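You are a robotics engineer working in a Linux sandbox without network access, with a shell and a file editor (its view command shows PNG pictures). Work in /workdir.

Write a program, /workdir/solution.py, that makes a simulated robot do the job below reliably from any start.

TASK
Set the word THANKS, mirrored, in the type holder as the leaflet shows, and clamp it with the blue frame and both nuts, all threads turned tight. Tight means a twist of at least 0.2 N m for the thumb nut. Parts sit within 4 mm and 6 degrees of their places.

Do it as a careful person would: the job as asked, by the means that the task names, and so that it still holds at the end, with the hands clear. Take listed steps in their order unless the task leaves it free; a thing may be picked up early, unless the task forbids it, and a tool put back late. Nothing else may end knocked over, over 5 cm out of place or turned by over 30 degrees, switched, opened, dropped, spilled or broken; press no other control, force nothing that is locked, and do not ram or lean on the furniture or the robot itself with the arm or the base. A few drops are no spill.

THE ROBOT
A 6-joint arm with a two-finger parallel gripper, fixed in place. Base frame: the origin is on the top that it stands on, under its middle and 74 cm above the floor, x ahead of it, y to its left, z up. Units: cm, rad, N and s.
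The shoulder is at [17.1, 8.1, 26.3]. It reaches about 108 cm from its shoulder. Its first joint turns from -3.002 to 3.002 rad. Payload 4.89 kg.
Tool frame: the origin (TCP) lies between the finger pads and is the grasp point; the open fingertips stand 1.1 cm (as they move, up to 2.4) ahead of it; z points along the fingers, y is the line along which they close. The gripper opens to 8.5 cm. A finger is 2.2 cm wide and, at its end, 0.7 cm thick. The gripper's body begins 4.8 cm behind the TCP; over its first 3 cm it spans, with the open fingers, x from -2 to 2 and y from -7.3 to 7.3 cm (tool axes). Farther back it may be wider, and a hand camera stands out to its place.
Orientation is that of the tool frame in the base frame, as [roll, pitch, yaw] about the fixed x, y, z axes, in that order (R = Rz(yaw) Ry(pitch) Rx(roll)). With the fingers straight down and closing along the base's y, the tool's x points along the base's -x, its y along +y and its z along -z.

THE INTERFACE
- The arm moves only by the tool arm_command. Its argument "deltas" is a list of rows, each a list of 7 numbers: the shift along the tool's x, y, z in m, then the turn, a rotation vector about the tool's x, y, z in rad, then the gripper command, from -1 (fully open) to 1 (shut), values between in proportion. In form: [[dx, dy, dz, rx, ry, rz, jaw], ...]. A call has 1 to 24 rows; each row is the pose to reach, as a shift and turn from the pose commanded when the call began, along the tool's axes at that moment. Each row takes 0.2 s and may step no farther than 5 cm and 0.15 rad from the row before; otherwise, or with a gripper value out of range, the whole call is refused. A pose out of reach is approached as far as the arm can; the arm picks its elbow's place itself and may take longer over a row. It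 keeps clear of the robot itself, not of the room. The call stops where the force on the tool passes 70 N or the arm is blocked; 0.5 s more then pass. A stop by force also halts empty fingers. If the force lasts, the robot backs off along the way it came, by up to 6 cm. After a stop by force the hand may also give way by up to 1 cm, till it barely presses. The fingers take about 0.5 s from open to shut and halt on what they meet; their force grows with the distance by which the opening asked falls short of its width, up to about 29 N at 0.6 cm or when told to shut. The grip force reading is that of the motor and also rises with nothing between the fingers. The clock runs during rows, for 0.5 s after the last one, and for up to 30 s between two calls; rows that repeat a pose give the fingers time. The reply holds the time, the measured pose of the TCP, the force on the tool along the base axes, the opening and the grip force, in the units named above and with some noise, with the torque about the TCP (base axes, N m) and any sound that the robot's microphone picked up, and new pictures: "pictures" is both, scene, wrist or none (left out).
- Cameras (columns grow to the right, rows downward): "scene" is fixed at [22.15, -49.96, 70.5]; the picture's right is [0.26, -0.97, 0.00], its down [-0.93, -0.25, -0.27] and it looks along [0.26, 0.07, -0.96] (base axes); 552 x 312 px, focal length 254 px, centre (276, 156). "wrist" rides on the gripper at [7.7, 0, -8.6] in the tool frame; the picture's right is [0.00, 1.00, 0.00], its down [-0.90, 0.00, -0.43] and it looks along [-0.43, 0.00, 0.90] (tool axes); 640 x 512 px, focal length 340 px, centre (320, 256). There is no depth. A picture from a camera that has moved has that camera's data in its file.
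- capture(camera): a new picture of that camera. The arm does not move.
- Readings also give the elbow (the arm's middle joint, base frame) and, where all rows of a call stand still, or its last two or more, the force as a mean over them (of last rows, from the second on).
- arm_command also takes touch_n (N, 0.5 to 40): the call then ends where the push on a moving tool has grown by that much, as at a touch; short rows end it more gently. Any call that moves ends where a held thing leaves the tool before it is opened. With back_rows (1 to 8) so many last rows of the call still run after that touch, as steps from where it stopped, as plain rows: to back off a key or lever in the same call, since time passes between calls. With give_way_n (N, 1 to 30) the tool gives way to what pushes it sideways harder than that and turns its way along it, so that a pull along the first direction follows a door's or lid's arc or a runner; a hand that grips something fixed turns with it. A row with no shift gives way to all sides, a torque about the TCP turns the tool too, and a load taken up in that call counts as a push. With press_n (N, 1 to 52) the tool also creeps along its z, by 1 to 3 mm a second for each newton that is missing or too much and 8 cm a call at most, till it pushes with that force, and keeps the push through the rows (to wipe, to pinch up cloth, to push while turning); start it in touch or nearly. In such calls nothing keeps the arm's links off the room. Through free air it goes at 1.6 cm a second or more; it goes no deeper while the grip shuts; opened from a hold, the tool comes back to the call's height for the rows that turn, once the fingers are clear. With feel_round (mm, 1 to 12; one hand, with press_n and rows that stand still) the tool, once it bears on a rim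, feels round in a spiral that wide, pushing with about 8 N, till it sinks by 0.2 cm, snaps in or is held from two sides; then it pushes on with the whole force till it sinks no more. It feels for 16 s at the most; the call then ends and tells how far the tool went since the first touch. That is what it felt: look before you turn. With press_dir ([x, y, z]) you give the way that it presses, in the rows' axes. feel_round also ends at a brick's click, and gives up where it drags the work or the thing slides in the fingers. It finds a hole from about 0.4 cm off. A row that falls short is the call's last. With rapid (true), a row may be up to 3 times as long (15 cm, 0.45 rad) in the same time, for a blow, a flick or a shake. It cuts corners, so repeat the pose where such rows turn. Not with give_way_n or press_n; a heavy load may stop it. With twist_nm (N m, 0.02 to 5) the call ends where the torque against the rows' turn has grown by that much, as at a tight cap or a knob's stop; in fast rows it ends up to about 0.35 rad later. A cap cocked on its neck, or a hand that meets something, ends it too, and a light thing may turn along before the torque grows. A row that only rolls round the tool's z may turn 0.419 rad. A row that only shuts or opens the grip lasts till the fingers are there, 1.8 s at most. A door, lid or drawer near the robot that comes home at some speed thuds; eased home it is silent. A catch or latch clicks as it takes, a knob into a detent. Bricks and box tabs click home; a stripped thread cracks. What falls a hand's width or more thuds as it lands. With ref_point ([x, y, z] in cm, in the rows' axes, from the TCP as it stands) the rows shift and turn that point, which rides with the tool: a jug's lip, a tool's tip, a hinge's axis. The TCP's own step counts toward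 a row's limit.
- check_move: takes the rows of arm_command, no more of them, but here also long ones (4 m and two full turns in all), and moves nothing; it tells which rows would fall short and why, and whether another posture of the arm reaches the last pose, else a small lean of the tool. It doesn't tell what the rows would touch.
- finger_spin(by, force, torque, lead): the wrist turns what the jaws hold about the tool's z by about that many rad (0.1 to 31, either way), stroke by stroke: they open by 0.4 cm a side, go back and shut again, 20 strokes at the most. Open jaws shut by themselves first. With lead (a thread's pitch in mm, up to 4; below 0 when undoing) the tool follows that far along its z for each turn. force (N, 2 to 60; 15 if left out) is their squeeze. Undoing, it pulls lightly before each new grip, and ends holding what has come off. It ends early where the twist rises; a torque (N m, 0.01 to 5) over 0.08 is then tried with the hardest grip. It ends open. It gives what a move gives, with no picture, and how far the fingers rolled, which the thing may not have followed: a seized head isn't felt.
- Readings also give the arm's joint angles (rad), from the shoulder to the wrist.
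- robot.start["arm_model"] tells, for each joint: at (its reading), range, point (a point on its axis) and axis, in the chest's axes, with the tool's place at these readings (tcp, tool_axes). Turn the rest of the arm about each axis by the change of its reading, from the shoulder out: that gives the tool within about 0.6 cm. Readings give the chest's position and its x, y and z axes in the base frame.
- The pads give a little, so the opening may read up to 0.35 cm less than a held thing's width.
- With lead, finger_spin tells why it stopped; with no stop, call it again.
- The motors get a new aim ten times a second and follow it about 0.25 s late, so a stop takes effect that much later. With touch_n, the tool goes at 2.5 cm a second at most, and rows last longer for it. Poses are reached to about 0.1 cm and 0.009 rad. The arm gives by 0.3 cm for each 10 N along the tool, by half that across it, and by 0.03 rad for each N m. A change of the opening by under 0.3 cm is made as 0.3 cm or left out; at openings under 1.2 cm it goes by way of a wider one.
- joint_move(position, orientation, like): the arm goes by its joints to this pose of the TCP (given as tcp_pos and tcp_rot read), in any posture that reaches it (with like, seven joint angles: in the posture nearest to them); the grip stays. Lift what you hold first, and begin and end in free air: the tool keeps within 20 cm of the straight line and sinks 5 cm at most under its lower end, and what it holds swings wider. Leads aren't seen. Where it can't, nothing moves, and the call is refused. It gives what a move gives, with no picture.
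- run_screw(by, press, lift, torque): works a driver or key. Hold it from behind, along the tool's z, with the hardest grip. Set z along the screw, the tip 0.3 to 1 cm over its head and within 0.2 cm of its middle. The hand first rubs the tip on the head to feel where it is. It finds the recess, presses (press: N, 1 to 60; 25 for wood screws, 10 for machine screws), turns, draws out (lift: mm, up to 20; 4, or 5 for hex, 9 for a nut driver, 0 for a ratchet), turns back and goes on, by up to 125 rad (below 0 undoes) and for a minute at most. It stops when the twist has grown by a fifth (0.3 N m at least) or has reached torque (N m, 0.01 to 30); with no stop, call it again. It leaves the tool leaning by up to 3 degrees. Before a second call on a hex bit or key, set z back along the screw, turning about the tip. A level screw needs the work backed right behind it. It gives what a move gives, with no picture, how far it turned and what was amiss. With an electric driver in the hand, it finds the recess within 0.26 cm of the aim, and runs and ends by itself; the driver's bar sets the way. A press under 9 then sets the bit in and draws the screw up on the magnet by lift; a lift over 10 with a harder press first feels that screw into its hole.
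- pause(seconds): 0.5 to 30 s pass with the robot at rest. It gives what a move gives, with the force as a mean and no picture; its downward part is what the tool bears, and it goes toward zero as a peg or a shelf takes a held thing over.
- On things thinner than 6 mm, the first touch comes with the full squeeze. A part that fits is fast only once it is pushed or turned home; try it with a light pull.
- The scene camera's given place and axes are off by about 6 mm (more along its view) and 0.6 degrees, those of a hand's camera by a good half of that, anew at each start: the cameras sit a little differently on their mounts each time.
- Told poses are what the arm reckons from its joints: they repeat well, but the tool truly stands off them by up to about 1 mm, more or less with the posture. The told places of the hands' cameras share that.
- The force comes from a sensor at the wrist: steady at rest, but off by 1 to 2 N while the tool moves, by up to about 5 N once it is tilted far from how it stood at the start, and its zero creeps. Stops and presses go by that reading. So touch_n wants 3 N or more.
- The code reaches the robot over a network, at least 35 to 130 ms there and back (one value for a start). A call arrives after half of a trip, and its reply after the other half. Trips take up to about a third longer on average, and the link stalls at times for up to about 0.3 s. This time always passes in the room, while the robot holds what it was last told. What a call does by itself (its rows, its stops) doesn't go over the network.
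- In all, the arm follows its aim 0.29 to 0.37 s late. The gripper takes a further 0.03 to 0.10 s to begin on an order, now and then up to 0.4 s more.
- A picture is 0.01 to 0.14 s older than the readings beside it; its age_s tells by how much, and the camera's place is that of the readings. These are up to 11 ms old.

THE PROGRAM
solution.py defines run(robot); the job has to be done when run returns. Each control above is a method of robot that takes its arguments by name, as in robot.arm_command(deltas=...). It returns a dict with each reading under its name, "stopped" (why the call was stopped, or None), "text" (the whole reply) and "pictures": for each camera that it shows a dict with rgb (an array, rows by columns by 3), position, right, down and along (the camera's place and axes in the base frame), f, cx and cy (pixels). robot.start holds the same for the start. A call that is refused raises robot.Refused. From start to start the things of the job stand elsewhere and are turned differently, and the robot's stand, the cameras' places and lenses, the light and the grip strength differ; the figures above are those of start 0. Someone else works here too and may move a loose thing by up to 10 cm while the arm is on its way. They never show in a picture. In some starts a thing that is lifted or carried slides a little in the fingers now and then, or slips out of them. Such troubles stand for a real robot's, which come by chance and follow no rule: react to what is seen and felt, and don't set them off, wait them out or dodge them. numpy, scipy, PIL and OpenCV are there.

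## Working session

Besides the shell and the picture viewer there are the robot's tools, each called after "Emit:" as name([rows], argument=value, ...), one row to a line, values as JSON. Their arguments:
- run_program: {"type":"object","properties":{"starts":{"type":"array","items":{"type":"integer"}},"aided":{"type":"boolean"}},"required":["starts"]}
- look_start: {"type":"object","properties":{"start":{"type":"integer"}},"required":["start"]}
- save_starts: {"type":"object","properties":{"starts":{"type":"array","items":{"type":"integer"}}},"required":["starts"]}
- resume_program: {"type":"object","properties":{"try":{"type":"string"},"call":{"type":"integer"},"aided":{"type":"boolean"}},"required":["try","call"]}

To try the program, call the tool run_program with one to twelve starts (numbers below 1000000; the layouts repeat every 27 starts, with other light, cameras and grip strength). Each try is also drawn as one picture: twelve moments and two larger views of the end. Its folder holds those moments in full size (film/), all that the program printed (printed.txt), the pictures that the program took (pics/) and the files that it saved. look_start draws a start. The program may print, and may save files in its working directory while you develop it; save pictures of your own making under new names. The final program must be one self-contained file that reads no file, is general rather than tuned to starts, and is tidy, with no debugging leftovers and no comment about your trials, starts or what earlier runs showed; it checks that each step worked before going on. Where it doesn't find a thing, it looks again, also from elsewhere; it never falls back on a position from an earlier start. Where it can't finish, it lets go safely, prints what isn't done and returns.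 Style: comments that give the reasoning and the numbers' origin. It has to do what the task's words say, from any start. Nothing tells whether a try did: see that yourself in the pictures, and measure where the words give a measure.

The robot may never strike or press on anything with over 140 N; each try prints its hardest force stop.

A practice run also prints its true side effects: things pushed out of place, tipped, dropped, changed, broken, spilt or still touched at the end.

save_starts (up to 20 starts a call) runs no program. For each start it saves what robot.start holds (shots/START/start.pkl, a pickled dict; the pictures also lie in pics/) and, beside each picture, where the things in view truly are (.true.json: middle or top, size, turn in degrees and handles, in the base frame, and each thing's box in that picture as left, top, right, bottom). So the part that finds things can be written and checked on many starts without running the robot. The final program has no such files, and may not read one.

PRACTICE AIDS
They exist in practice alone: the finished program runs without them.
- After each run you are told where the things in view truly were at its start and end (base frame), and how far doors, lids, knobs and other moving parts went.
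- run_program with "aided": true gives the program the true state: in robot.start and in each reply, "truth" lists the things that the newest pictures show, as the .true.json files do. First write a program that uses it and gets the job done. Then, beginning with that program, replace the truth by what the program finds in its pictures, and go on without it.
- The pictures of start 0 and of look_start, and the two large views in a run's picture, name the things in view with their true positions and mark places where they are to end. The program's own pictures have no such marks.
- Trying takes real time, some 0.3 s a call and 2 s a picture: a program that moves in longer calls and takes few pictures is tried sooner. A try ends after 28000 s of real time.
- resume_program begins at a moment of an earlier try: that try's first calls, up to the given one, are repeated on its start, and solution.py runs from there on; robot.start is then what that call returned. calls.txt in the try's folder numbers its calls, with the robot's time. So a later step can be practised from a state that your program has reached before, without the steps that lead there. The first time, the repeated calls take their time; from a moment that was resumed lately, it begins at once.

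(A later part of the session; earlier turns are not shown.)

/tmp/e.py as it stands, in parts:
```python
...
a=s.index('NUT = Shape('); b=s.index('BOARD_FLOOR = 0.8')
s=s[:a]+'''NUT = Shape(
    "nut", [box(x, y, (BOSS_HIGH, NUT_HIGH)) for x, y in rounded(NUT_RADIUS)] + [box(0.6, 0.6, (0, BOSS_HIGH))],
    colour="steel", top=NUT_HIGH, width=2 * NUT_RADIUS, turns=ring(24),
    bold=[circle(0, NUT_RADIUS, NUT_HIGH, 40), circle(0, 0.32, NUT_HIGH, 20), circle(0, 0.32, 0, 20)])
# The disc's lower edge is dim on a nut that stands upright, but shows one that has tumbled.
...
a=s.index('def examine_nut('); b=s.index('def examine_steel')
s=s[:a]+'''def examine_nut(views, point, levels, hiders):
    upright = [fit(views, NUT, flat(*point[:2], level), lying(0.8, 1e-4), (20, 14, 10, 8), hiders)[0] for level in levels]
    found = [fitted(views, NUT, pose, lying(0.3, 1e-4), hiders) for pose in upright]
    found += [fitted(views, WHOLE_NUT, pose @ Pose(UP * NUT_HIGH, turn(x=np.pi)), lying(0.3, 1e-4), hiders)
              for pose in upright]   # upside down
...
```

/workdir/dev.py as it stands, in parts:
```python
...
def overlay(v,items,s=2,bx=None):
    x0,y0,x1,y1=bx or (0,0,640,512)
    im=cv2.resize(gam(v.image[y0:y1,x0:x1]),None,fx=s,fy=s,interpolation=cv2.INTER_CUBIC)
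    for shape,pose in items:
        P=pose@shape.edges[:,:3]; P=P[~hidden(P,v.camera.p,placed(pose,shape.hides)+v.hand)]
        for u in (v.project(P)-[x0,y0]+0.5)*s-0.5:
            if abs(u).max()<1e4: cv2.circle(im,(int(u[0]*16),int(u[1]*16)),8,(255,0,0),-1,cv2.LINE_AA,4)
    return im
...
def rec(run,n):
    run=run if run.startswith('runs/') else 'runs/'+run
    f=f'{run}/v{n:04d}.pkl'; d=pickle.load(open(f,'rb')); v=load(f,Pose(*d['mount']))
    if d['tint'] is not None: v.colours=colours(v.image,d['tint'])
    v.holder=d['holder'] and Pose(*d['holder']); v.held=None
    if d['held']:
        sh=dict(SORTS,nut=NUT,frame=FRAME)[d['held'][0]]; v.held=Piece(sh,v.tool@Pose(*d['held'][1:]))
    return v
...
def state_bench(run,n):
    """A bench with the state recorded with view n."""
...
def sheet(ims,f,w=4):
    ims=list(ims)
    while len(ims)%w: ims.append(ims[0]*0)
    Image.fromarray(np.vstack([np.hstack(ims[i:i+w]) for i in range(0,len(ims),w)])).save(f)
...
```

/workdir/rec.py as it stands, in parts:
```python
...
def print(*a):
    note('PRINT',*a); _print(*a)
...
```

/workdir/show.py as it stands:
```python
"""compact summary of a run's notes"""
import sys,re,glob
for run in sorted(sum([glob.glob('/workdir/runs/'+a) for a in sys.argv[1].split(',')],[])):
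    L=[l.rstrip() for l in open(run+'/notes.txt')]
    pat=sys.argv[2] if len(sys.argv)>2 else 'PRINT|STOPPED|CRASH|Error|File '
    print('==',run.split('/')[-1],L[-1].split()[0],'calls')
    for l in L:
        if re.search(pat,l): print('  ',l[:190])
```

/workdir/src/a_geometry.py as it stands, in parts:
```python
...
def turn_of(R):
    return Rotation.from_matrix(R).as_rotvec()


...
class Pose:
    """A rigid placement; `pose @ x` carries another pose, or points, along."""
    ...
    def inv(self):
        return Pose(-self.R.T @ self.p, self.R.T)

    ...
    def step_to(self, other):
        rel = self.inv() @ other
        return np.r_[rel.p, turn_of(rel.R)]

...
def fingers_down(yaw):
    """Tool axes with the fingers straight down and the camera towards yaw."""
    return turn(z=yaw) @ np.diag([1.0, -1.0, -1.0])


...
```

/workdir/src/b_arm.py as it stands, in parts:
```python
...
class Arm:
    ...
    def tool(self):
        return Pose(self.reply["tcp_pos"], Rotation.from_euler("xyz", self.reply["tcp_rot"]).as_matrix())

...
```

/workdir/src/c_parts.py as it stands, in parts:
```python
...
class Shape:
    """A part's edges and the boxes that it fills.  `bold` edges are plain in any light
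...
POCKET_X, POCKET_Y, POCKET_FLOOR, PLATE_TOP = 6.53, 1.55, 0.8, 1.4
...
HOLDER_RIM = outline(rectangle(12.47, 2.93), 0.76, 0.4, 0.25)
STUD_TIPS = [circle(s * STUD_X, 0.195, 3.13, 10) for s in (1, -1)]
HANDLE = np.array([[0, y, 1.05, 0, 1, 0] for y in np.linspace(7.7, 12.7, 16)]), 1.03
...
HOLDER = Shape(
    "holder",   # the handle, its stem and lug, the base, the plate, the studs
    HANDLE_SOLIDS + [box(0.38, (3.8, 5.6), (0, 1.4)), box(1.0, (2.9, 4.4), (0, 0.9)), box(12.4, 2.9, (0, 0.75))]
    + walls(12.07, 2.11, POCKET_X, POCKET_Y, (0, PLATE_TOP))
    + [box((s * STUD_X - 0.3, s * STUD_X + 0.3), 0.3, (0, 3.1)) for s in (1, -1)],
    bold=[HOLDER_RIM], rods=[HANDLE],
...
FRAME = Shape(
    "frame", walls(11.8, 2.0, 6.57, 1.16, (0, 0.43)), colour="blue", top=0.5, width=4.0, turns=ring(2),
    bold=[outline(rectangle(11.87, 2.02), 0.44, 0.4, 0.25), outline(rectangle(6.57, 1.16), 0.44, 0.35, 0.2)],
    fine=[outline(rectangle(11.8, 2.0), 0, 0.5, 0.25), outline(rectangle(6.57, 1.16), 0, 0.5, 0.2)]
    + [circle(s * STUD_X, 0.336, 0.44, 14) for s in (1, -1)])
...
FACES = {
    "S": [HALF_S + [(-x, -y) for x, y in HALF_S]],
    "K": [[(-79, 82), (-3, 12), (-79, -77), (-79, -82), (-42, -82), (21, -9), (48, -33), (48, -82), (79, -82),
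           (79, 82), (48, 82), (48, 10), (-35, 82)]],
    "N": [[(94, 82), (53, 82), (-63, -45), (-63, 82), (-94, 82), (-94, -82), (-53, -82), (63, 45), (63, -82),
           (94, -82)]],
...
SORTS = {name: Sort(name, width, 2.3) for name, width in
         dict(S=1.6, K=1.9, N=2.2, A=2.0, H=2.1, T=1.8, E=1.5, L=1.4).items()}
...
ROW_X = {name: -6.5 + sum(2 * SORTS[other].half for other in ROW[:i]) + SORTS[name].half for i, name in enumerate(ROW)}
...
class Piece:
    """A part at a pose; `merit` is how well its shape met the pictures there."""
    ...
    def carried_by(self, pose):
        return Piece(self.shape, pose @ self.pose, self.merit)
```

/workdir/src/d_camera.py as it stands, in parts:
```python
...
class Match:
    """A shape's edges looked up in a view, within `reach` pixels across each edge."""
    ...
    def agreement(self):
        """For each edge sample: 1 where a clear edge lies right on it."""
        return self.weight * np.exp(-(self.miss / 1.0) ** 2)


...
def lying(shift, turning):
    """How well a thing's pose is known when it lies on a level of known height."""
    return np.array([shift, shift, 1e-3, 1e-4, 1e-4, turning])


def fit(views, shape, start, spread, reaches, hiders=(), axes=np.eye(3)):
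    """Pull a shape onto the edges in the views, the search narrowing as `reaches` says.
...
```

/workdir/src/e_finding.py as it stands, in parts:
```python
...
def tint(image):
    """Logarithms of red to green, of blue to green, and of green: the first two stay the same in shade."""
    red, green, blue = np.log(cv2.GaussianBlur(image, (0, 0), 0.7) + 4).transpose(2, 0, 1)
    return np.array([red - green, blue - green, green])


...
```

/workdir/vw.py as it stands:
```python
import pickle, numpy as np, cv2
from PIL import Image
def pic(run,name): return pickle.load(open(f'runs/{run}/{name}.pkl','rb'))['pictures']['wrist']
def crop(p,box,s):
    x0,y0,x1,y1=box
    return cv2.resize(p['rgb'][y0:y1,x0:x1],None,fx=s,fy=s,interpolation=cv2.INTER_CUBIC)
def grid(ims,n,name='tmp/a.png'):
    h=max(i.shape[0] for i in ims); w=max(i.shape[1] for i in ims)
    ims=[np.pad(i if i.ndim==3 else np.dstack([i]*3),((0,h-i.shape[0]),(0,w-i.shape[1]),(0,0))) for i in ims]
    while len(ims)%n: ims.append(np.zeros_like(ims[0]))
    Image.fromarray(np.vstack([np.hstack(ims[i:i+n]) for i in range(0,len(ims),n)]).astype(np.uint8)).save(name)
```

View /workdir/tmp/a.png

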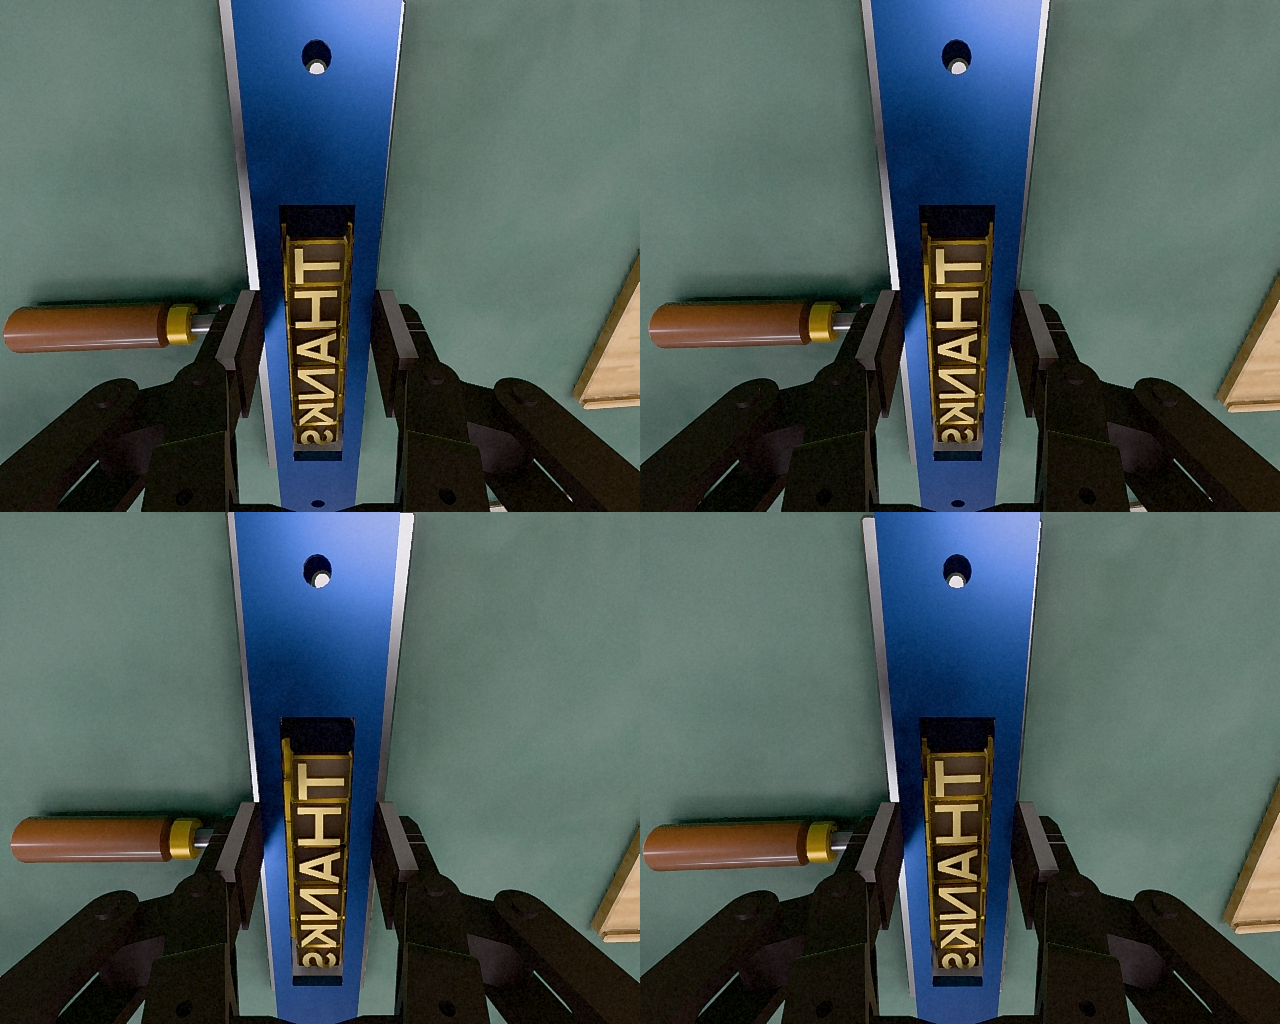

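```bash
cd /workdir; cat > tmp/f1.py <<'EOF'
import sys; sys.path.insert(0,'/workdir')
from dev import *
ims=[]
for n in (857,1007):
    v=rec('027_start25',n)
    b=state_bench('027_start25',n)
    print(n,(v.holder.inv()@v.held.pose).p, np.degrees(turn_of((v.holder.inv()@v.held.pose).R)), np.degrees(turn_of(v.tool.R@fingers_down(v.tool.yaw).T)))
    print([ (p.name,p.pose.p.round(2)) for p in b.set])
    ims.append(overlay(v,[(FRAME,v.held.pose)] ,s=3,bx=(210,0,420,512)))
    ims.append(overlay(v,[(HOLDER,v.holder)] ,s=3,bx=(210,0,420,512)))
sheet(ims,'tmp/a.png',4)
EOF
python3 tmp/f1.py; grep -n "calibrated" runs/027_start25/notes.txt;  python3 show.py '027_start25' '.' | tail -30
```

```text
857 [0.03820598 0.02065907 3.66638944] [-0.01467144  0.32768921  0.2815616 ] [-2.12601129  3.54664945  0.06744148]
[('S', array([-5.7 , -0.04,  0.8 ])), ('K', array([-4.  , -0.01,  0.8 ])), ('N', array([-1.89,  0.02,  0.8 ])), ('A', array([0.23, 0.02, 0.8 ])), ('H', array([2.11, 0.03, 0.8 ])), ('T', array([ 4.25, -0.03,  0.8 ])), ('spacer', array([ 5.67, -0.03,  0.8 ]))]
1007 [-0.03725826  0.02317546  3.61107852] [-0.03749766 -0.36398561 -0.11218549] [-2.9094571  -0.31385551 -0.01014561]
[('S', array([-5.7 , -0.04,  0.8 ])), ('K', array([-4.  , -0.01,  0.8 ])), ('N', array([-1.89,  0.02,  0.8 ])), ('A', array([0.23, 0.02, 0.8 ])), ('H', array([2.11, 0.03, 0.8 ])), ('T', array([ 4.25, -0.03,  0.8 ])), ('spacer', array([ 5.67, -0.03,  0.8 ]))]
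7:24 calibrated [0.03 0.23 0.55 -0.04 0.30 -0.01] [0.85 0.91 0.85 0.90] (33.1,-54.8,-0.00 y-2 t0)
   1403 lowered [-0.07 -0.04 1.79] [0.7, 0.4, -0.3]
   1406 held frame 0.86 [-0.04 0.01 -0.04 2.96 0.30 0.02]
   1406 holder 0.75 [0.03 -0.04 0.14]
   1416 lowered [-0.03 0.03 1.73] [1.0, 0.9, -0.5]
   1418 PRINT Trying again: the frame did not go over the letters.
   1424 put down [-0.00 0.04 0.12 0.06 0.19 0.25]
   1433 examined blue 2.0 frame@(36.5,-29.4,1.22 y22 t0) m0.89
   1433 plan frame@(36.5,-29.4,1.22 y22 t0) m0.89 slant 0 4.0 5.7 None
   1436 hover frame 0.82 0.82 [-0.02 -0.02 -0.00 0.00 -0.00 0.02]
   1443 gripped False 4.0 4.0
   1447 held frame 0.87 [-0.04 -0.00 -0.12 1.86 -0.02 0.08]
   1447 holder 0.69 [-0.12 0.08 -0.46]
   1453 held frame 0.79 [-0.01 -0.01 -0.07 1.53 -0.51 -0.06]
   1453 holder 0.76 [0.11 -0.05 0.44]
   1463 lowered [-0.02 -0.05 1.81] [0.1, 0.3, -0.4]
   1466 held frame 0.87 [-0.05 -0.00 -0.13 2.29 -0.18 0.08]
   1466 holder 0.75 [0.00 -0.03 -0.05]
   1476 lowered [0.01 0.00 1.79] [1.1, 0.4, -0.3]
   1479 held frame 0.77 [-0.01 -0.01 -0.05 1.17 -0.78 -0.09]
   1479 holder 0.69 [-0.04 0.02 -0.07]
   1489 lowered [-0.01 -0.02 1.82] [0.8, 0.4, -0.1]
   1492 held frame 0.88 [-0.04 -0.00 -0.13 2.40 -0.24 0.06]
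   1492 holder 0.82 [0.04 -0.00 0.12]
   1502 lowered [-0.03 0.04 1.75] [0.8, 1.1, -0.7]
   1505 held frame 0.84 [-0.06 0.00 -0.10 2.13 0.38 0.05]
   1505 holder 0.78 [-0.02 0.01 -0.13]
   1515 lowered [-0.09 0.02 1.62] [0.7, 1.2, -1.2]
   1517 PRINT Trying again: the frame did not go over the letters.
   1517 PRINT Stopped, because the frame did not go over the letters.  Not done: laying the frame on, screwing on the nut by the S, screwing on the nut by the spacer, tightening the nuts.
   1520 STOPPED stopped in row 6: the held thing left the tool; the commanded pose is now the measured one [34.39, -30.45, 8.38] 0.0
```

View /workdir/tmp/a.png

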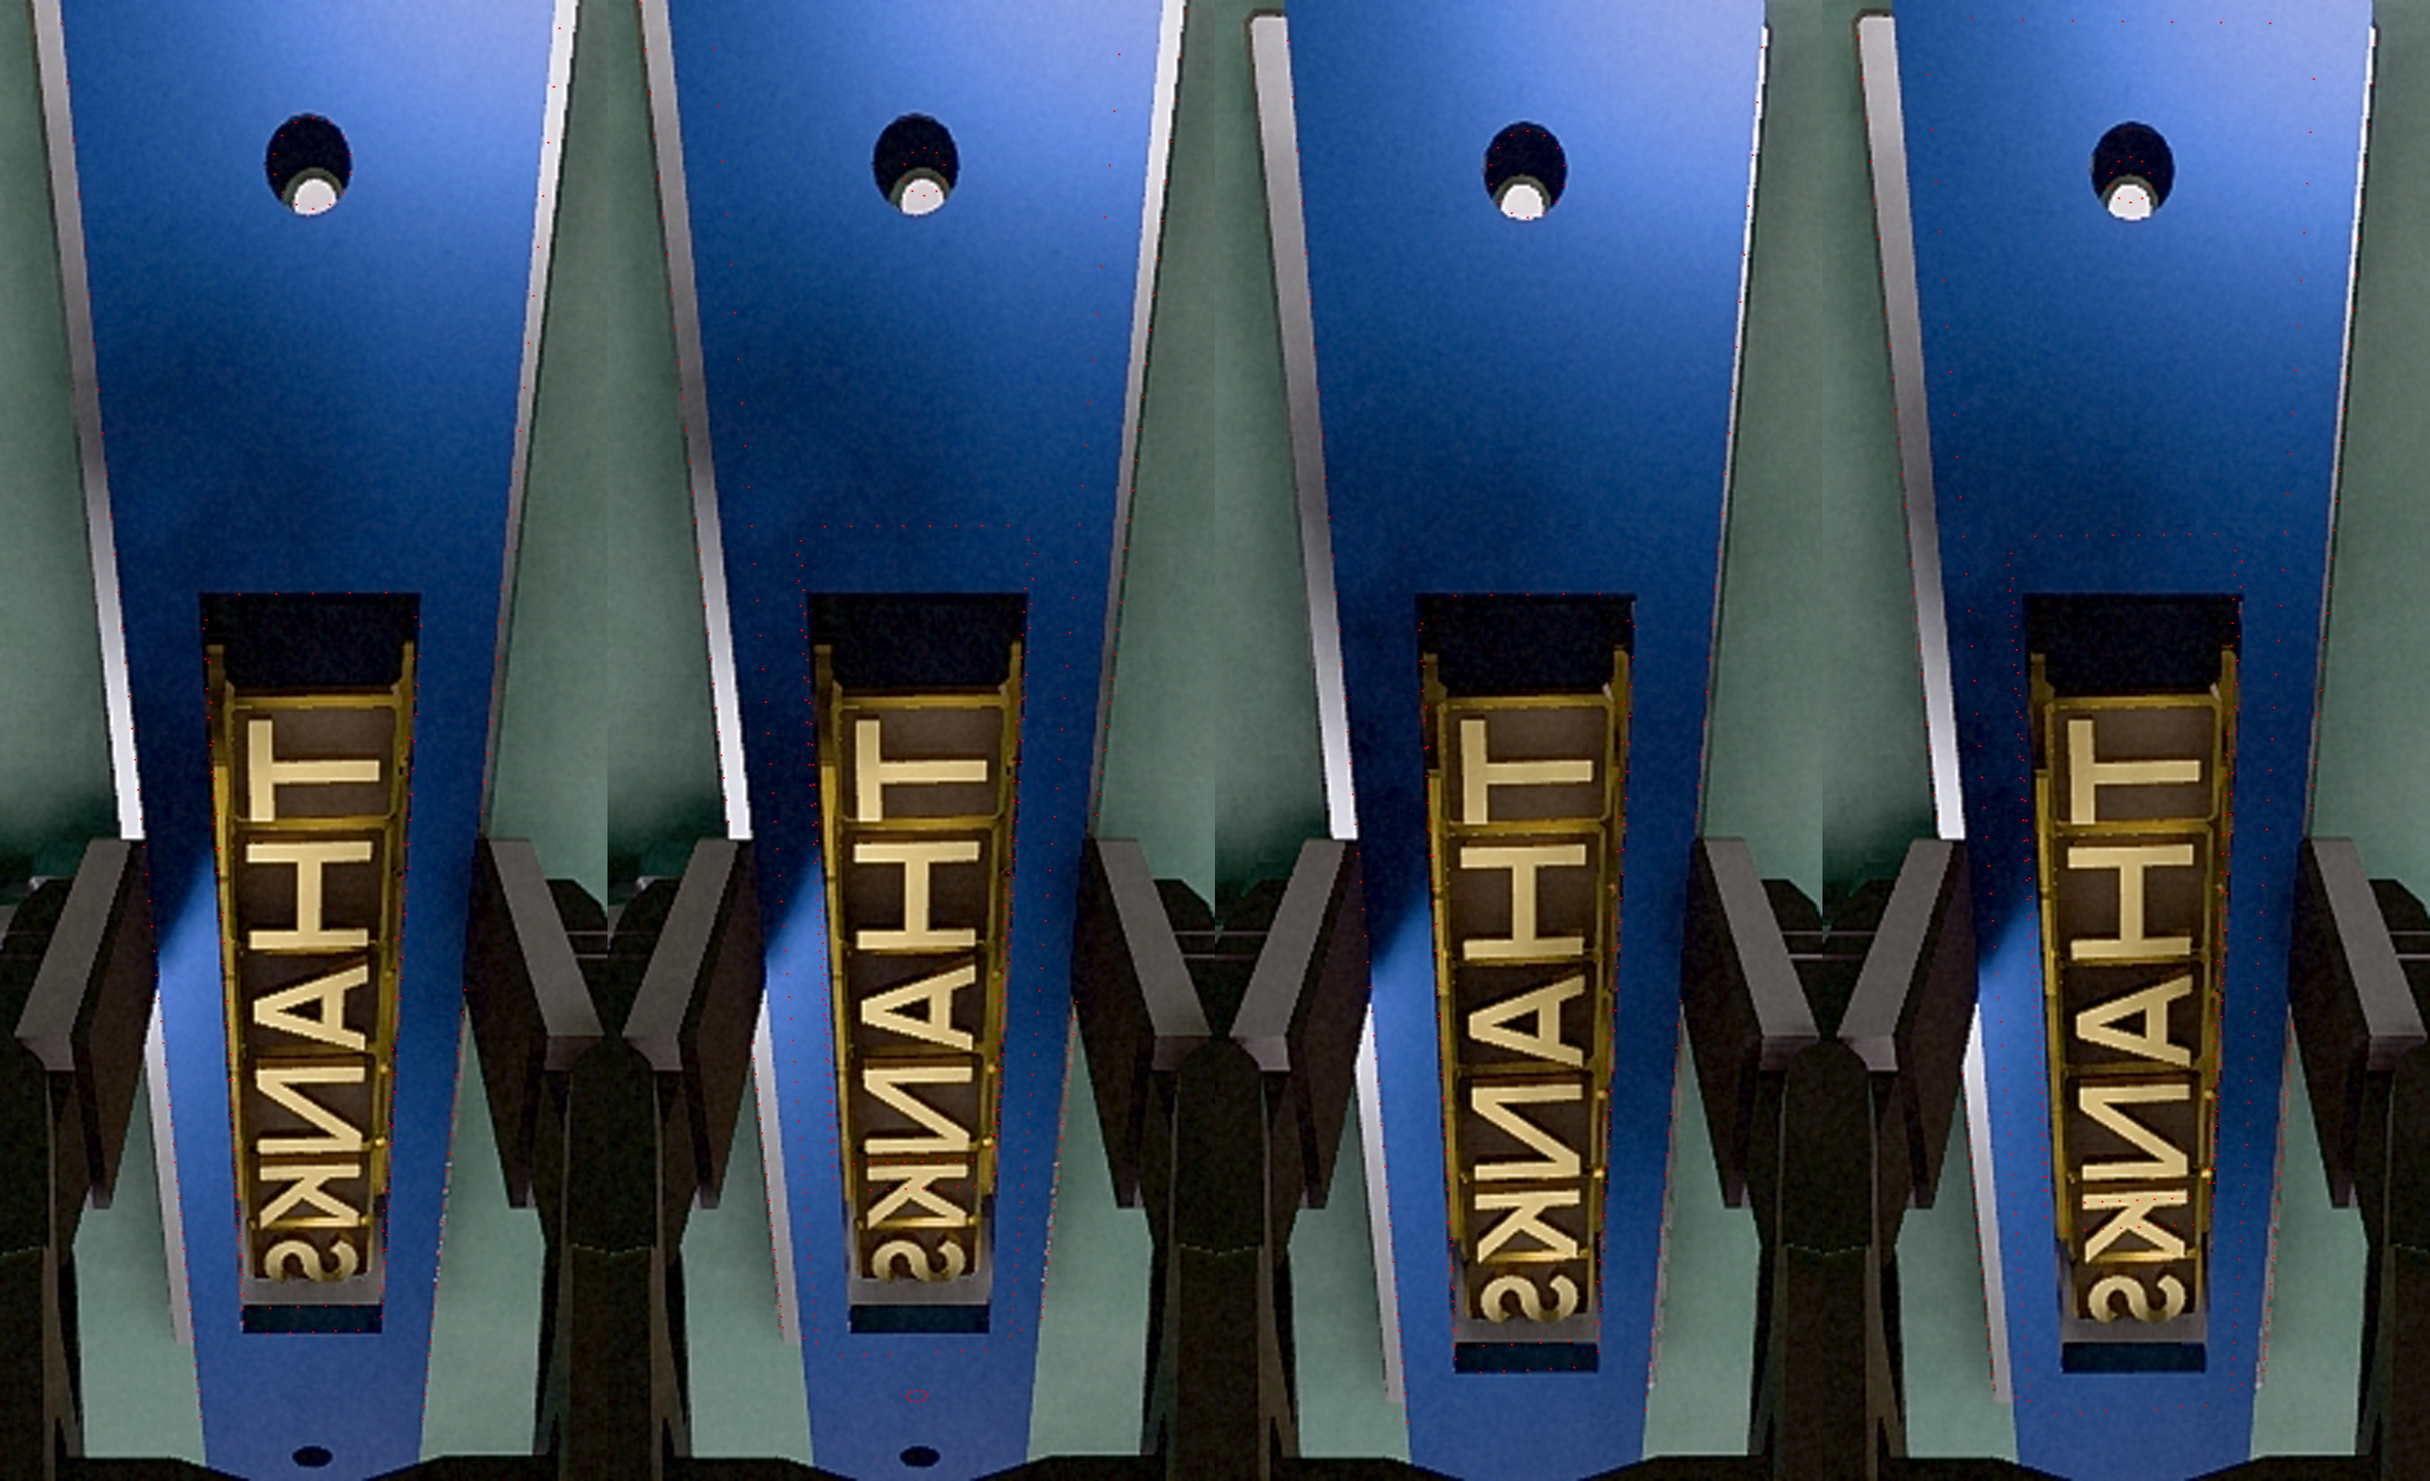

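```bash
cd /workdir; ls runs | cut -c1-3 | sort | uniq -c | tail -8; cat > tmp/f2.py <<'EOF'
import sys; sys.path.insert(0,'/workdir')
from dev import *
faces=[SORTS[name].edges[SORTS[name].kind == 2] + [x, 0, POCKET_FLOOR, 0, 0, 0] for name, x in ROW_X.items() if name in FACES]
FILLED=Shape("holder",HOLDER.hides,bold=[HOLDER_RIM],rods=[HANDLE],bright=faces,fine=STUD_TIPS)
TIPS=Shape("t",[],bold=STUD_TIPS)
for run in sorted(sum([glob.glob('runs/'+a) for a in sys.argv[1].split(',')],[])):
    L=[l.split() for l in open(run+'/notes.txt')]
    ns=[int(l[0]) for l in L if l[1:3]==['held','frame']][:4]
    low=[' '.join(l[2:5]) for l in L if l[1]=='lowered' and ns and int(l[0])>ns[0]][:1]
    out=[]
    for n in ns[1:]:
        v=rec(run,n)
        row=[Piece(SORTS[k],v.holder@Pose([x,0,POCKET_FLOOR])) for k,x in ROW_X.items()]
        hid=[s for p in row for s in p.solids]+v.held.solids
        a,ma=fit([v],HOLDER,v.holder,lying(0.3,0.02),(8,6,4,3,2),hid)
        b,mb=fit([v],FILLED,v.holder,lying(0.3,0.02),(8,6,4,3,2),hid)
        t,_=fit([v],TIPS,b,lying(0.3,1e-4),(6,4,3,2),hid); mt=Match(v,TIPS,t,2,hid).agreement()
        out.append('%s %.2f/%.2f tip %s %.1f'%((a.step_to(b)[[0,1,5]]*[1,1,57]).round(2),ma,mb,b.step_to(t)[:2].round(2),mt.sum()))
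    rolls=[l[7] for l in L if l[1:3]==['held','frame']][:4]
    print(run[5:],' | '.join(out[-2:]),low,rolls)
EOF
python3 tmp/f2.py '025_*,027_*,024_*'
```

```text
      1 020
      1 021
      8 022
      8 023
      8 024
     12 025
      3 026
      8 027
024_start15 [ 0.02 -0.01 -0.01] 0.74/0.81 tip [0. 0.] 0.0 ['[0.02 0.02 0.04]'] ['-0.15', '-0.28']
024_start19  [] []
024_start20  [] []
024_start21  [] []
024_start25 [-0.23  0.    0.09] 0.80/0.85 tip [0. 0.] 0.0 | [-0.23  0.01  0.1 ] 0.81/0.85 tip [0. 0.] 0.0 ['[-0.01 0.07 1.79]'] ['-0.77', '0.13', '1.84', '2.64']
024_start6  [] []
024_start7 [-0.25  0.03 -0.05] 0.76/0.81 tip [0. 0.] 0.0 | [-0.17  0.03  0.12] 0.81/0.82 tip [0. 0.] 0.0 ['[-0.07 -0.02 1.75]'] ['3.22', '5.78', '6.96', '7.75']
024_start8 [-0.01  0.01 -0.12] 0.81/0.83 tip [0. 0.] 0.0 ['[0.03 0.01 0.07]'] ['-0.88', '0.18']
025_start100 [ 0.01 -0.09  0.07] 0.86/0.69 tip [0. 0.] 0.0 | [ 0.02 -0.    0.05] 0.72/0.78 tip [0. 0.] 0.0 ['[-0.02 0.03 0.06]'] ['0.16', '-0.71', '1.11']
025_start101 [ 0.02 -0.    0.06] 0.78/0.84 tip [0. 0.] 0.0 ['[-0.01 -0.03 0.03]'] ['-1.02', '-0.40']
025_start102 [ 0.08 -0.02  0.07] 0.71/0.84 tip [0. 0.] 0.0 ['[0.02 0.03 -0.03]'] ['-0.04', '0.12']
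025_start103 [-0.    0.   -0.02] 0.72/0.80 tip [0. 0.] 0.0 | [ 0.03 -0.    0.04] 0.76/0.82 tip [0. 0.] 0.0 ['[0.00 -0.03 0.06]'] ['-0.86', '-2.45', '-1.90']
025_start104 [ 0.07 -0.03  0.15] 0.70/0.82 tip [0. 0.] 0.0 ['[-0.03 -0.01 0.02]'] ['-1.23', '-1.02']
025_start105 [ 0.05 -0.01  0.08] 0.85/0.86 tip [0. 0.] 0.0 ['[0.00 -0.01 0.03]'] ['-0.47', '-0.45']
025_start106 [0.05 0.01 0.07] 0.86/0.84 tip [0. 0.] 0.0 | [0.06 0.02 0.07] 0.75/0.82 tip [0. 0.] 0.0 ['[-0.02 -0.00 0.07]'] ['1.31', '0.91', '1.76']
025_start107 [0.04 0.   0.04] 0.71/0.81 tip [0. 0.] 0.0 ['[-0.02 -0.01 0.00]'] ['1.23', '0.42']
025_start108 [ 0.06 -0.01  0.19] 0.83/0.79 tip [0. 0.] 0.0 ['[-0.01 -0.02 0.08]'] ['1.42', '1.84']
025_start109  [] []
025_start110 [ 0.04 -0.   -0.04] 0.92/0.81 tip [0. 0.] 0.0 ['[0.00 0.01 0.04]'] ['-0.69', '-0.82']
025_start111  [] []
027_start1 [ 0.03 -0.01  0.09] 0.77/0.85 tip [0. 0.] 0.0 ['[-0.03 -0.02 0.03]'] ['-1.40', '-0.97']
027_start15 [ 0.06 -0.    0.12] 0.80/0.83 tip [0. 0.] 0.0 ['[0.00 0.03 0.04]'] ['-0.70', '-0.48']
027_start19 [ 0.04  0.03 -0.01] 0.81/0.81 tip [0. 0.] 0.0 ['[-0.03 0.03 0.02]'] ['-0.30', '-0.95']
027_start20  [] []
027_start21  [] []
027_start25 [-0.23  0.01  0.01] 0.87/0.87 tip [0. 0.] 0.0 | [-0.24  0.01  0.02] 0.83/0.85 tip [0. 0.] 0.0 ['[-0.11 -0.01 1.79]'] ['0.82', '2.07', '3.03', '2.19']
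027_start3 [ 0.03 -0.    0.06] 0.77/0.83 tip [0. 0.] 0.0 ['[0.03 0.02 0.04]'] ['-1.32', '-0.25']
027_start4 [ 0.01  0.02 -0.05] 0.83/0.83 tip [0. 0.] 0.0 ['[0.02 -0.01 0.03]'] ['0.41', '-0.10']
```

```bash
cd /workdir; cat > tmp/f3.py <<'EOF'
import sys; sys.path.insert(0,'/workdir')
from dev import *
import copy
def blueview(v):
    w=copy.copy(v); t=tint(v.image); b=np.clip((t[1]-t[0]*0.5-np.median(t[1]))*120,0,160); w.image=np.dstack([b]*3).astype(np.float32); return w
ims=[]
for run in sorted(sum([glob.glob('runs/'+a) for a in sys.argv[1].split(',')],[])):
    L=[l.split() for l in open(run+'/notes.txt')]
    ns=[int(l[0]) for l in L if l[1:3]==['held','frame']][:3]
    if not ns: continue
    held=rec(run,ns[0]); held=held.held.carried_by(held.tool.inv()); h0=held.pose; out=[]
    for n in ns:
        v=rec(run,n)
        row=[Piece(SORTS[k],v.holder@Pose([x,0,POCKET_FLOOR])) for k,x in ROW_X.items()]
        hid=[s for p in row for s in p.solids]
        pose,m=fit([v],FRAME,v.tool@held.pose,np.array([0.3,0.1,0.15,1e-3,0.1,0.02]),(6,4,3,2),hid,v.tool.R)
        held=Piece(FRAME,v.tool.inv()@pose)
        out.append('%s %.2f'%((h0.step_to(held.pose)*[1,1,1,57,57,57]).round(2),m))
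    print(run[5:],' | '.join(out).replace('  ',' '))
    if run.endswith(('24_start7','27_start25','103','108')): ims.append(overlay(v,[(FRAME,pose)],s=2,bx=(210,0,420,512)))
sheet(ims,'tmp/a.png',4)
EOF
python3 tmp/f3.py '025_*,027_*,024_*'
```

```text
024_start15 [ 0.03 -0.04 -0.08 -0.  -0.26 -0.19] 0.83 | [ 0.03 -0.05 -0.09 0.  -0.07 -0.12] 0.88
024_start25 [-0.02 0.01 0.01 -0.01 -0.5 -0.07] 0.78 | [-0.04 0.02 -0.03 -0.  -0.16 0.01] 0.81 | [-0.04 0.01 -0.04 0.  -0.18 0.04] 0.84
024_start7 [-0.01 0.03 0.17 0.01 0.07 0.07] 0.72 | [-0.01 0.01 0.22 0.02 -0.34 0.01] 0.73 | [-0.02 0.01 0.23 0.02 -0.3  0.01] 0.77
024_start8 [ 0.05 -0.  0.04 -0.  -0.04 -0.08] 0.75 | [0.11 0.  0.02 0.  0.42 0.03] 0.81
025_start100 [ 0.  -0.01 -0.4  0.01 -3.18 0.01] 0.67 | [ 0.01 0.02 -0.05 -0.  0.01 -0.06] 0.70 | [ 0.  -0.  -0.05 0.  0.55 0.06] 0.67
025_start101 [ 0.11 0.05 0.08 -0.01 -1.05 -0.26] 0.70 | [ 0.16 0.04 0.14 -0.01 -1.38 -0.35] 0.63
025_start102 [-0.  -0.01 -0.04 -0.  0.03 0. ] 0.77 | [-0.04 -0.01 -0.08 -0.  0.03 0.02] 0.86
025_start103 [-0.03 -0.03 -0.02 -0.  -0.08 -0.13] 0.77 | [ 0.01 -0.04 0.07 -0.01 -0.66 -0.26] 0.77 | [-0.04 -0.03 -0.04 -0.01 0.  -0.1 ] 0.84
025_start104 [ 0.01 -0.02 -0.  -0.  -0.55 -0.07] 0.73 | [-0.02 -0.02 -0.06 -0.01 -0.01 0.12] 0.87
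025_start105 [-0.03 0.02 0.06 0.  -0.89 -0.09] 0.73 | [-0.01 0.03 -0.02 0.  -0.05 0.19] 0.86
025_start106 [ 0.01 0.  -0.27 0.  -2.05 -0.1 ] 0.83 | [ 0.01 0.  -0.27 -0.  -2.14 -0.12] 0.83 | [ 0.06 0.01 -0.27 0.  -1.89 -0.08] 0.81
025_start107 [-0.04 -0.02 0.02 0.  -0.68 0.12] 0.66 | [-0.03 -0.03 -0.04 0.  -0.03 -0.02] 0.87
025_start108 [ 0.03 -0.03 -0.02 0.  -0.09 -0.04] 0.85 | [ 0.09 -0.04 -0.01 0.01 0.02 -0.02] 0.83
025_start110 [-0.01 0.  0.04 -0.  -0.36 -0.1 ] 0.86 | [-0.01 0.01 -0.01 -0.  0.02 -0.01] 0.90
027_start1 [ 0.  -0.06 -0.01 -0.  -0.23 0.06] 0.84 | [ 0.03 -0.06 -0.01 -0.  -0.1  0.08] 0.85
027_start15 [-0.01 0.01 -0.02 -0.  -0.02 -0.29] 0.70 | [-0.01 0.01 -0.03 -0.  0.31 -0.18] 0.87
027_start19 [-0.04 -0.  -0.04 -0.  -0.38 0.09] 0.79 | [-0.03 -0.  -0.05 -0.  -0.34 0.05] 0.85
027_start25 [ 0.01 0.02 -0.26 -0.  -2.85 -0.04] 0.76 | [ 0.  0.02 -0.28 0.  -2.79 -0.05] 0.84 | [-0.02 0.02 -0.3  0.01 -2.6  0.01] 0.84
027_start3 [ 0.02 0.06 -0.03 -0.01 -0.23 0.03] 0.83 | [ 0.02 0.05 -0.02 -0.  -0.14 0.05] 0.85
027_start4 [-0.01 0.05 0.01 0.  -0.27 0.03] 0.83 | [-0.  0.06 0.03 -0.  -0.22 -0. ] 0.87
```

View /workdir/tmp/a.png

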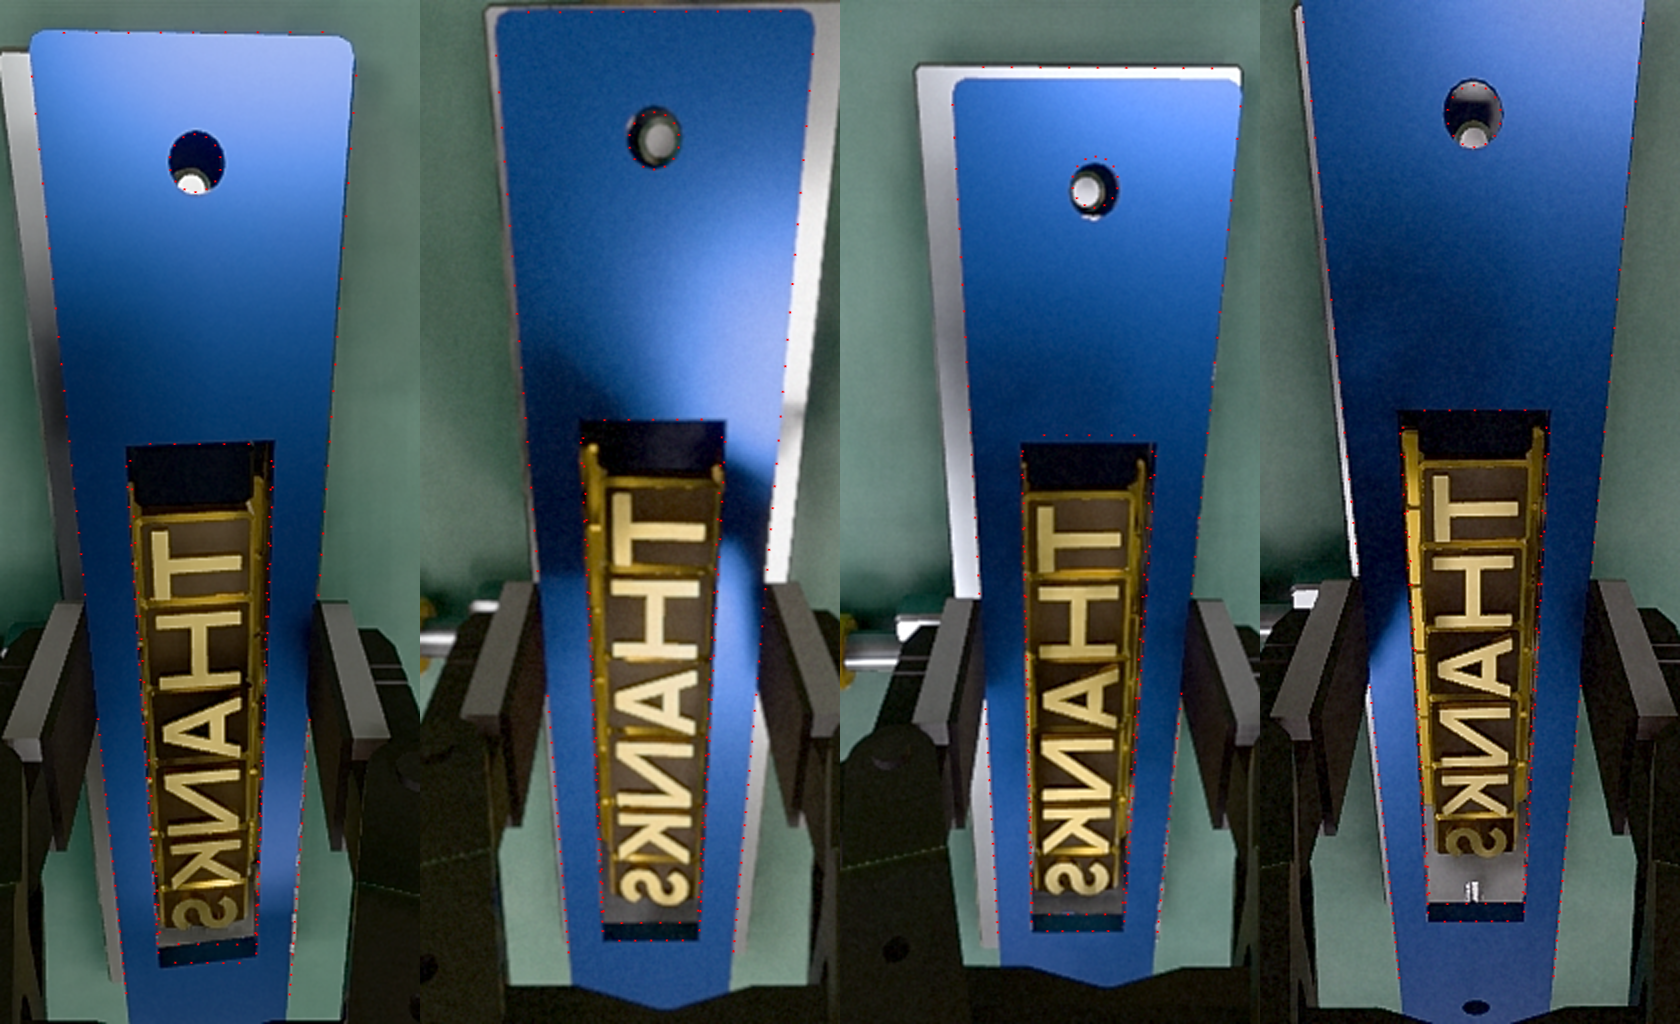

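```bash
cd /workdir; cp -r src src_bak6; cat > tmp/f3.py <<'EOF'
import sys; sys.path.insert(0,'/workdir')
from dev import *
import copy
mode=sys.argv[2]
def blueview(v):
    w=copy.copy(v); im=v.image
    if mode=='clip': b=np.maximum(im[...,2]-im[...,0],0)
    elif mode=='clipg': b=np.maximum(im[...,2]-im[...,1],0)
    elif mode=='diff': b=(im[...,2]-im[...,0])
    else: return v
    w.image=np.dstack([b]*3).astype(np.float32); return w
ims=[];D=[];M=[]
for run in sorted(sum([glob.glob('runs/'+a) for a in sys.argv[1].split(',')],[])):
    L=[l.split() for l in open(run+'/notes.txt')]
    ns=[int(l[0]) for l in L if l[1:3]==['held','frame']][:3]
    if not ns: continue
    held=rec(run,ns[0]); held=held.held.carried_by(held.tool.inv()); h0=held.pose; out=[]; prev=None
    for n in ns:
        v=rec(run,n)
        row=[Piece(SORTS[k],v.holder@Pose([x,0,POCKET_FLOOR])) for k,x in ROW_X.items()]
        hid=[s for p in row for s in p.solids]
        pose,m=fit([blueview(v)],FRAME,v.tool@held.pose,np.array([0.3,0.1,0.15,0.02,0.1,0.02]),(6,4,3,2),hid,v.tool.R)
        held=Piece(FRAME,v.tool.inv()@pose)
        st=h0.step_to(held.pose)*[1,1,1,57,57,57]
        if prev is not None: D.append(st-prev)
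        prev=st; M.append(m)
        out.append(' '.join('%.2f'%x for x in st)+' m%.2f'%m)
    if len(sys.argv)>3: print(run[5:],' | '.join(out))
    if run.endswith(('24_start7','27_start25','103','108')): ims.append(overlay(v,[(FRAME,pose)],s=2,bx=(210,0,420,512)))
print(mode,np.sqrt((np.array(D)**2).mean(0)).round(3),np.median(np.abs(D),0).round(3),np.mean(M).round(2),np.min(M).round(2))
sheet(ims,'tmp/a.png',4)
EOF
for m in rgb diff clipg; do python3 tmp/f3.py '025_*,027_*,024_*' $m; done;  python3 tmp/f3.py '025_*,027_*,024_*' clip v
```

```text
rgb [0.029 0.009 0.081 0.969 0.734 0.105] [0.014 0.005 0.019 0.599 0.215 0.066] 0.81 0.64
diff [0.012 0.008 0.082 0.708 0.733 0.031] [0.005 0.004 0.008 0.235 0.096 0.025] 0.85 0.67
clipg [0.007 0.004 0.076 0.8   0.726 0.033] [0.003 0.003 0.006 0.399 0.048 0.024] 0.84 0.65
024_start15 0.03 -0.04 -0.08 -0.36 -0.02 -0.15 m0.84 | 0.03 -0.04 -0.09 -0.55 -0.02 -0.13 m0.83
024_start25 -0.05 0.02 -0.04 0.16 -0.03 0.03 m0.80 | -0.04 0.02 -0.03 0.35 -0.10 0.02 m0.84 | -0.04 0.02 -0.03 0.15 -0.11 0.02 m0.79
024_start7 -0.01 0.04 0.17 3.20 -0.06 0.04 m0.85 | -0.01 0.04 0.19 5.54 -0.05 -0.00 m0.87 | -0.01 0.04 0.20 6.93 -0.16 -0.02 m0.84
024_start8 0.07 0.01 0.03 -0.12 0.39 -0.02 m0.75 | 0.05 0.01 0.02 -0.12 0.30 -0.01 m0.74
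025_start100 -0.02 -0.00 -0.39 -0.28 -3.10 0.05 m0.56 | -0.02 0.02 -0.01 1.16 0.70 -0.03 m0.64 | -0.01 0.01 -0.00 3.26 0.80 -0.08 m0.63
025_start101 0.05 0.05 -0.05 -0.06 -0.11 0.07 m0.79 | 0.05 0.05 -0.05 -0.16 -0.13 0.03 m0.83
025_start102 -0.05 -0.01 -0.05 -0.29 -0.08 -0.02 m0.84 | -0.05 -0.01 -0.07 0.15 0.05 0.02 m0.81
025_start103 -0.03 -0.04 -0.01 -1.07 -0.06 -0.16 m0.76 | -0.02 -0.03 -0.03 -1.09 0.10 -0.13 m0.75 | -0.02 -0.03 -0.04 -0.85 0.10 -0.15 m0.79
025_start104 -0.02 -0.02 -0.06 -0.09 0.08 0.12 m0.83 | -0.02 -0.02 -0.05 -0.04 0.11 0.10 m0.82
025_start105 -0.00 0.03 -0.01 0.51 0.12 0.14 m0.81 | -0.01 0.03 -0.02 -0.21 -0.03 0.16 m0.83
025_start106 0.01 0.01 -0.27 -0.09 -1.92 -0.10 m0.77 | 0.01 0.01 -0.27 -0.06 -1.85 -0.09 m0.78 | 0.00 0.02 -0.29 0.10 -1.90 -0.10 m0.80
025_start107 -0.04 -0.03 -0.02 -1.12 -0.18 -0.04 m0.76 | -0.04 -0.03 -0.02 -1.13 -0.08 0.01 m0.74
025_start108 -0.04 -0.04 -0.04 0.40 -0.15 -0.06 m0.67 | -0.04 -0.03 -0.04 0.60 -0.28 -0.08 m0.70
025_start110 -0.00 0.00 -0.00 -0.41 0.07 0.02 m0.89 | -0.02 0.01 -0.02 0.14 0.02 -0.03 m0.87
027_start1 -0.00 -0.06 0.02 -0.41 -0.13 0.02 m0.87 | -0.00 -0.05 -0.01 -0.18 -0.00 0.07 m0.82
027_start15 -0.01 0.01 -0.03 -0.56 0.38 -0.18 m0.81 | -0.01 0.01 -0.03 -0.99 0.41 -0.19 m0.83
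027_start19 -0.04 0.00 -0.03 0.17 -0.37 0.09 m0.76 | -0.04 -0.00 -0.05 0.06 -0.31 0.04 m0.76
027_start25 -0.02 0.03 -0.30 0.07 -2.46 0.03 m0.83 | -0.02 0.03 -0.30 -0.07 -2.42 -0.00 m0.80 | -0.03 0.03 -0.30 -0.24 -2.47 -0.02 m0.81
027_start3 0.02 0.05 -0.02 0.13 -0.20 0.08 m0.81 | 0.02 0.05 -0.03 -0.01 -0.15 0.04 m0.79
027_start4 -0.01 0.06 0.03 0.07 -0.26 0.05 m0.78 | -0.02 0.05 0.01 -0.06 -0.18 0.02 m0.80
clip [0.007 0.006 0.074 0.772 0.751 0.033] [0.003 0.003 0.007 0.191 0.066 0.023] 0.79 0.56
```

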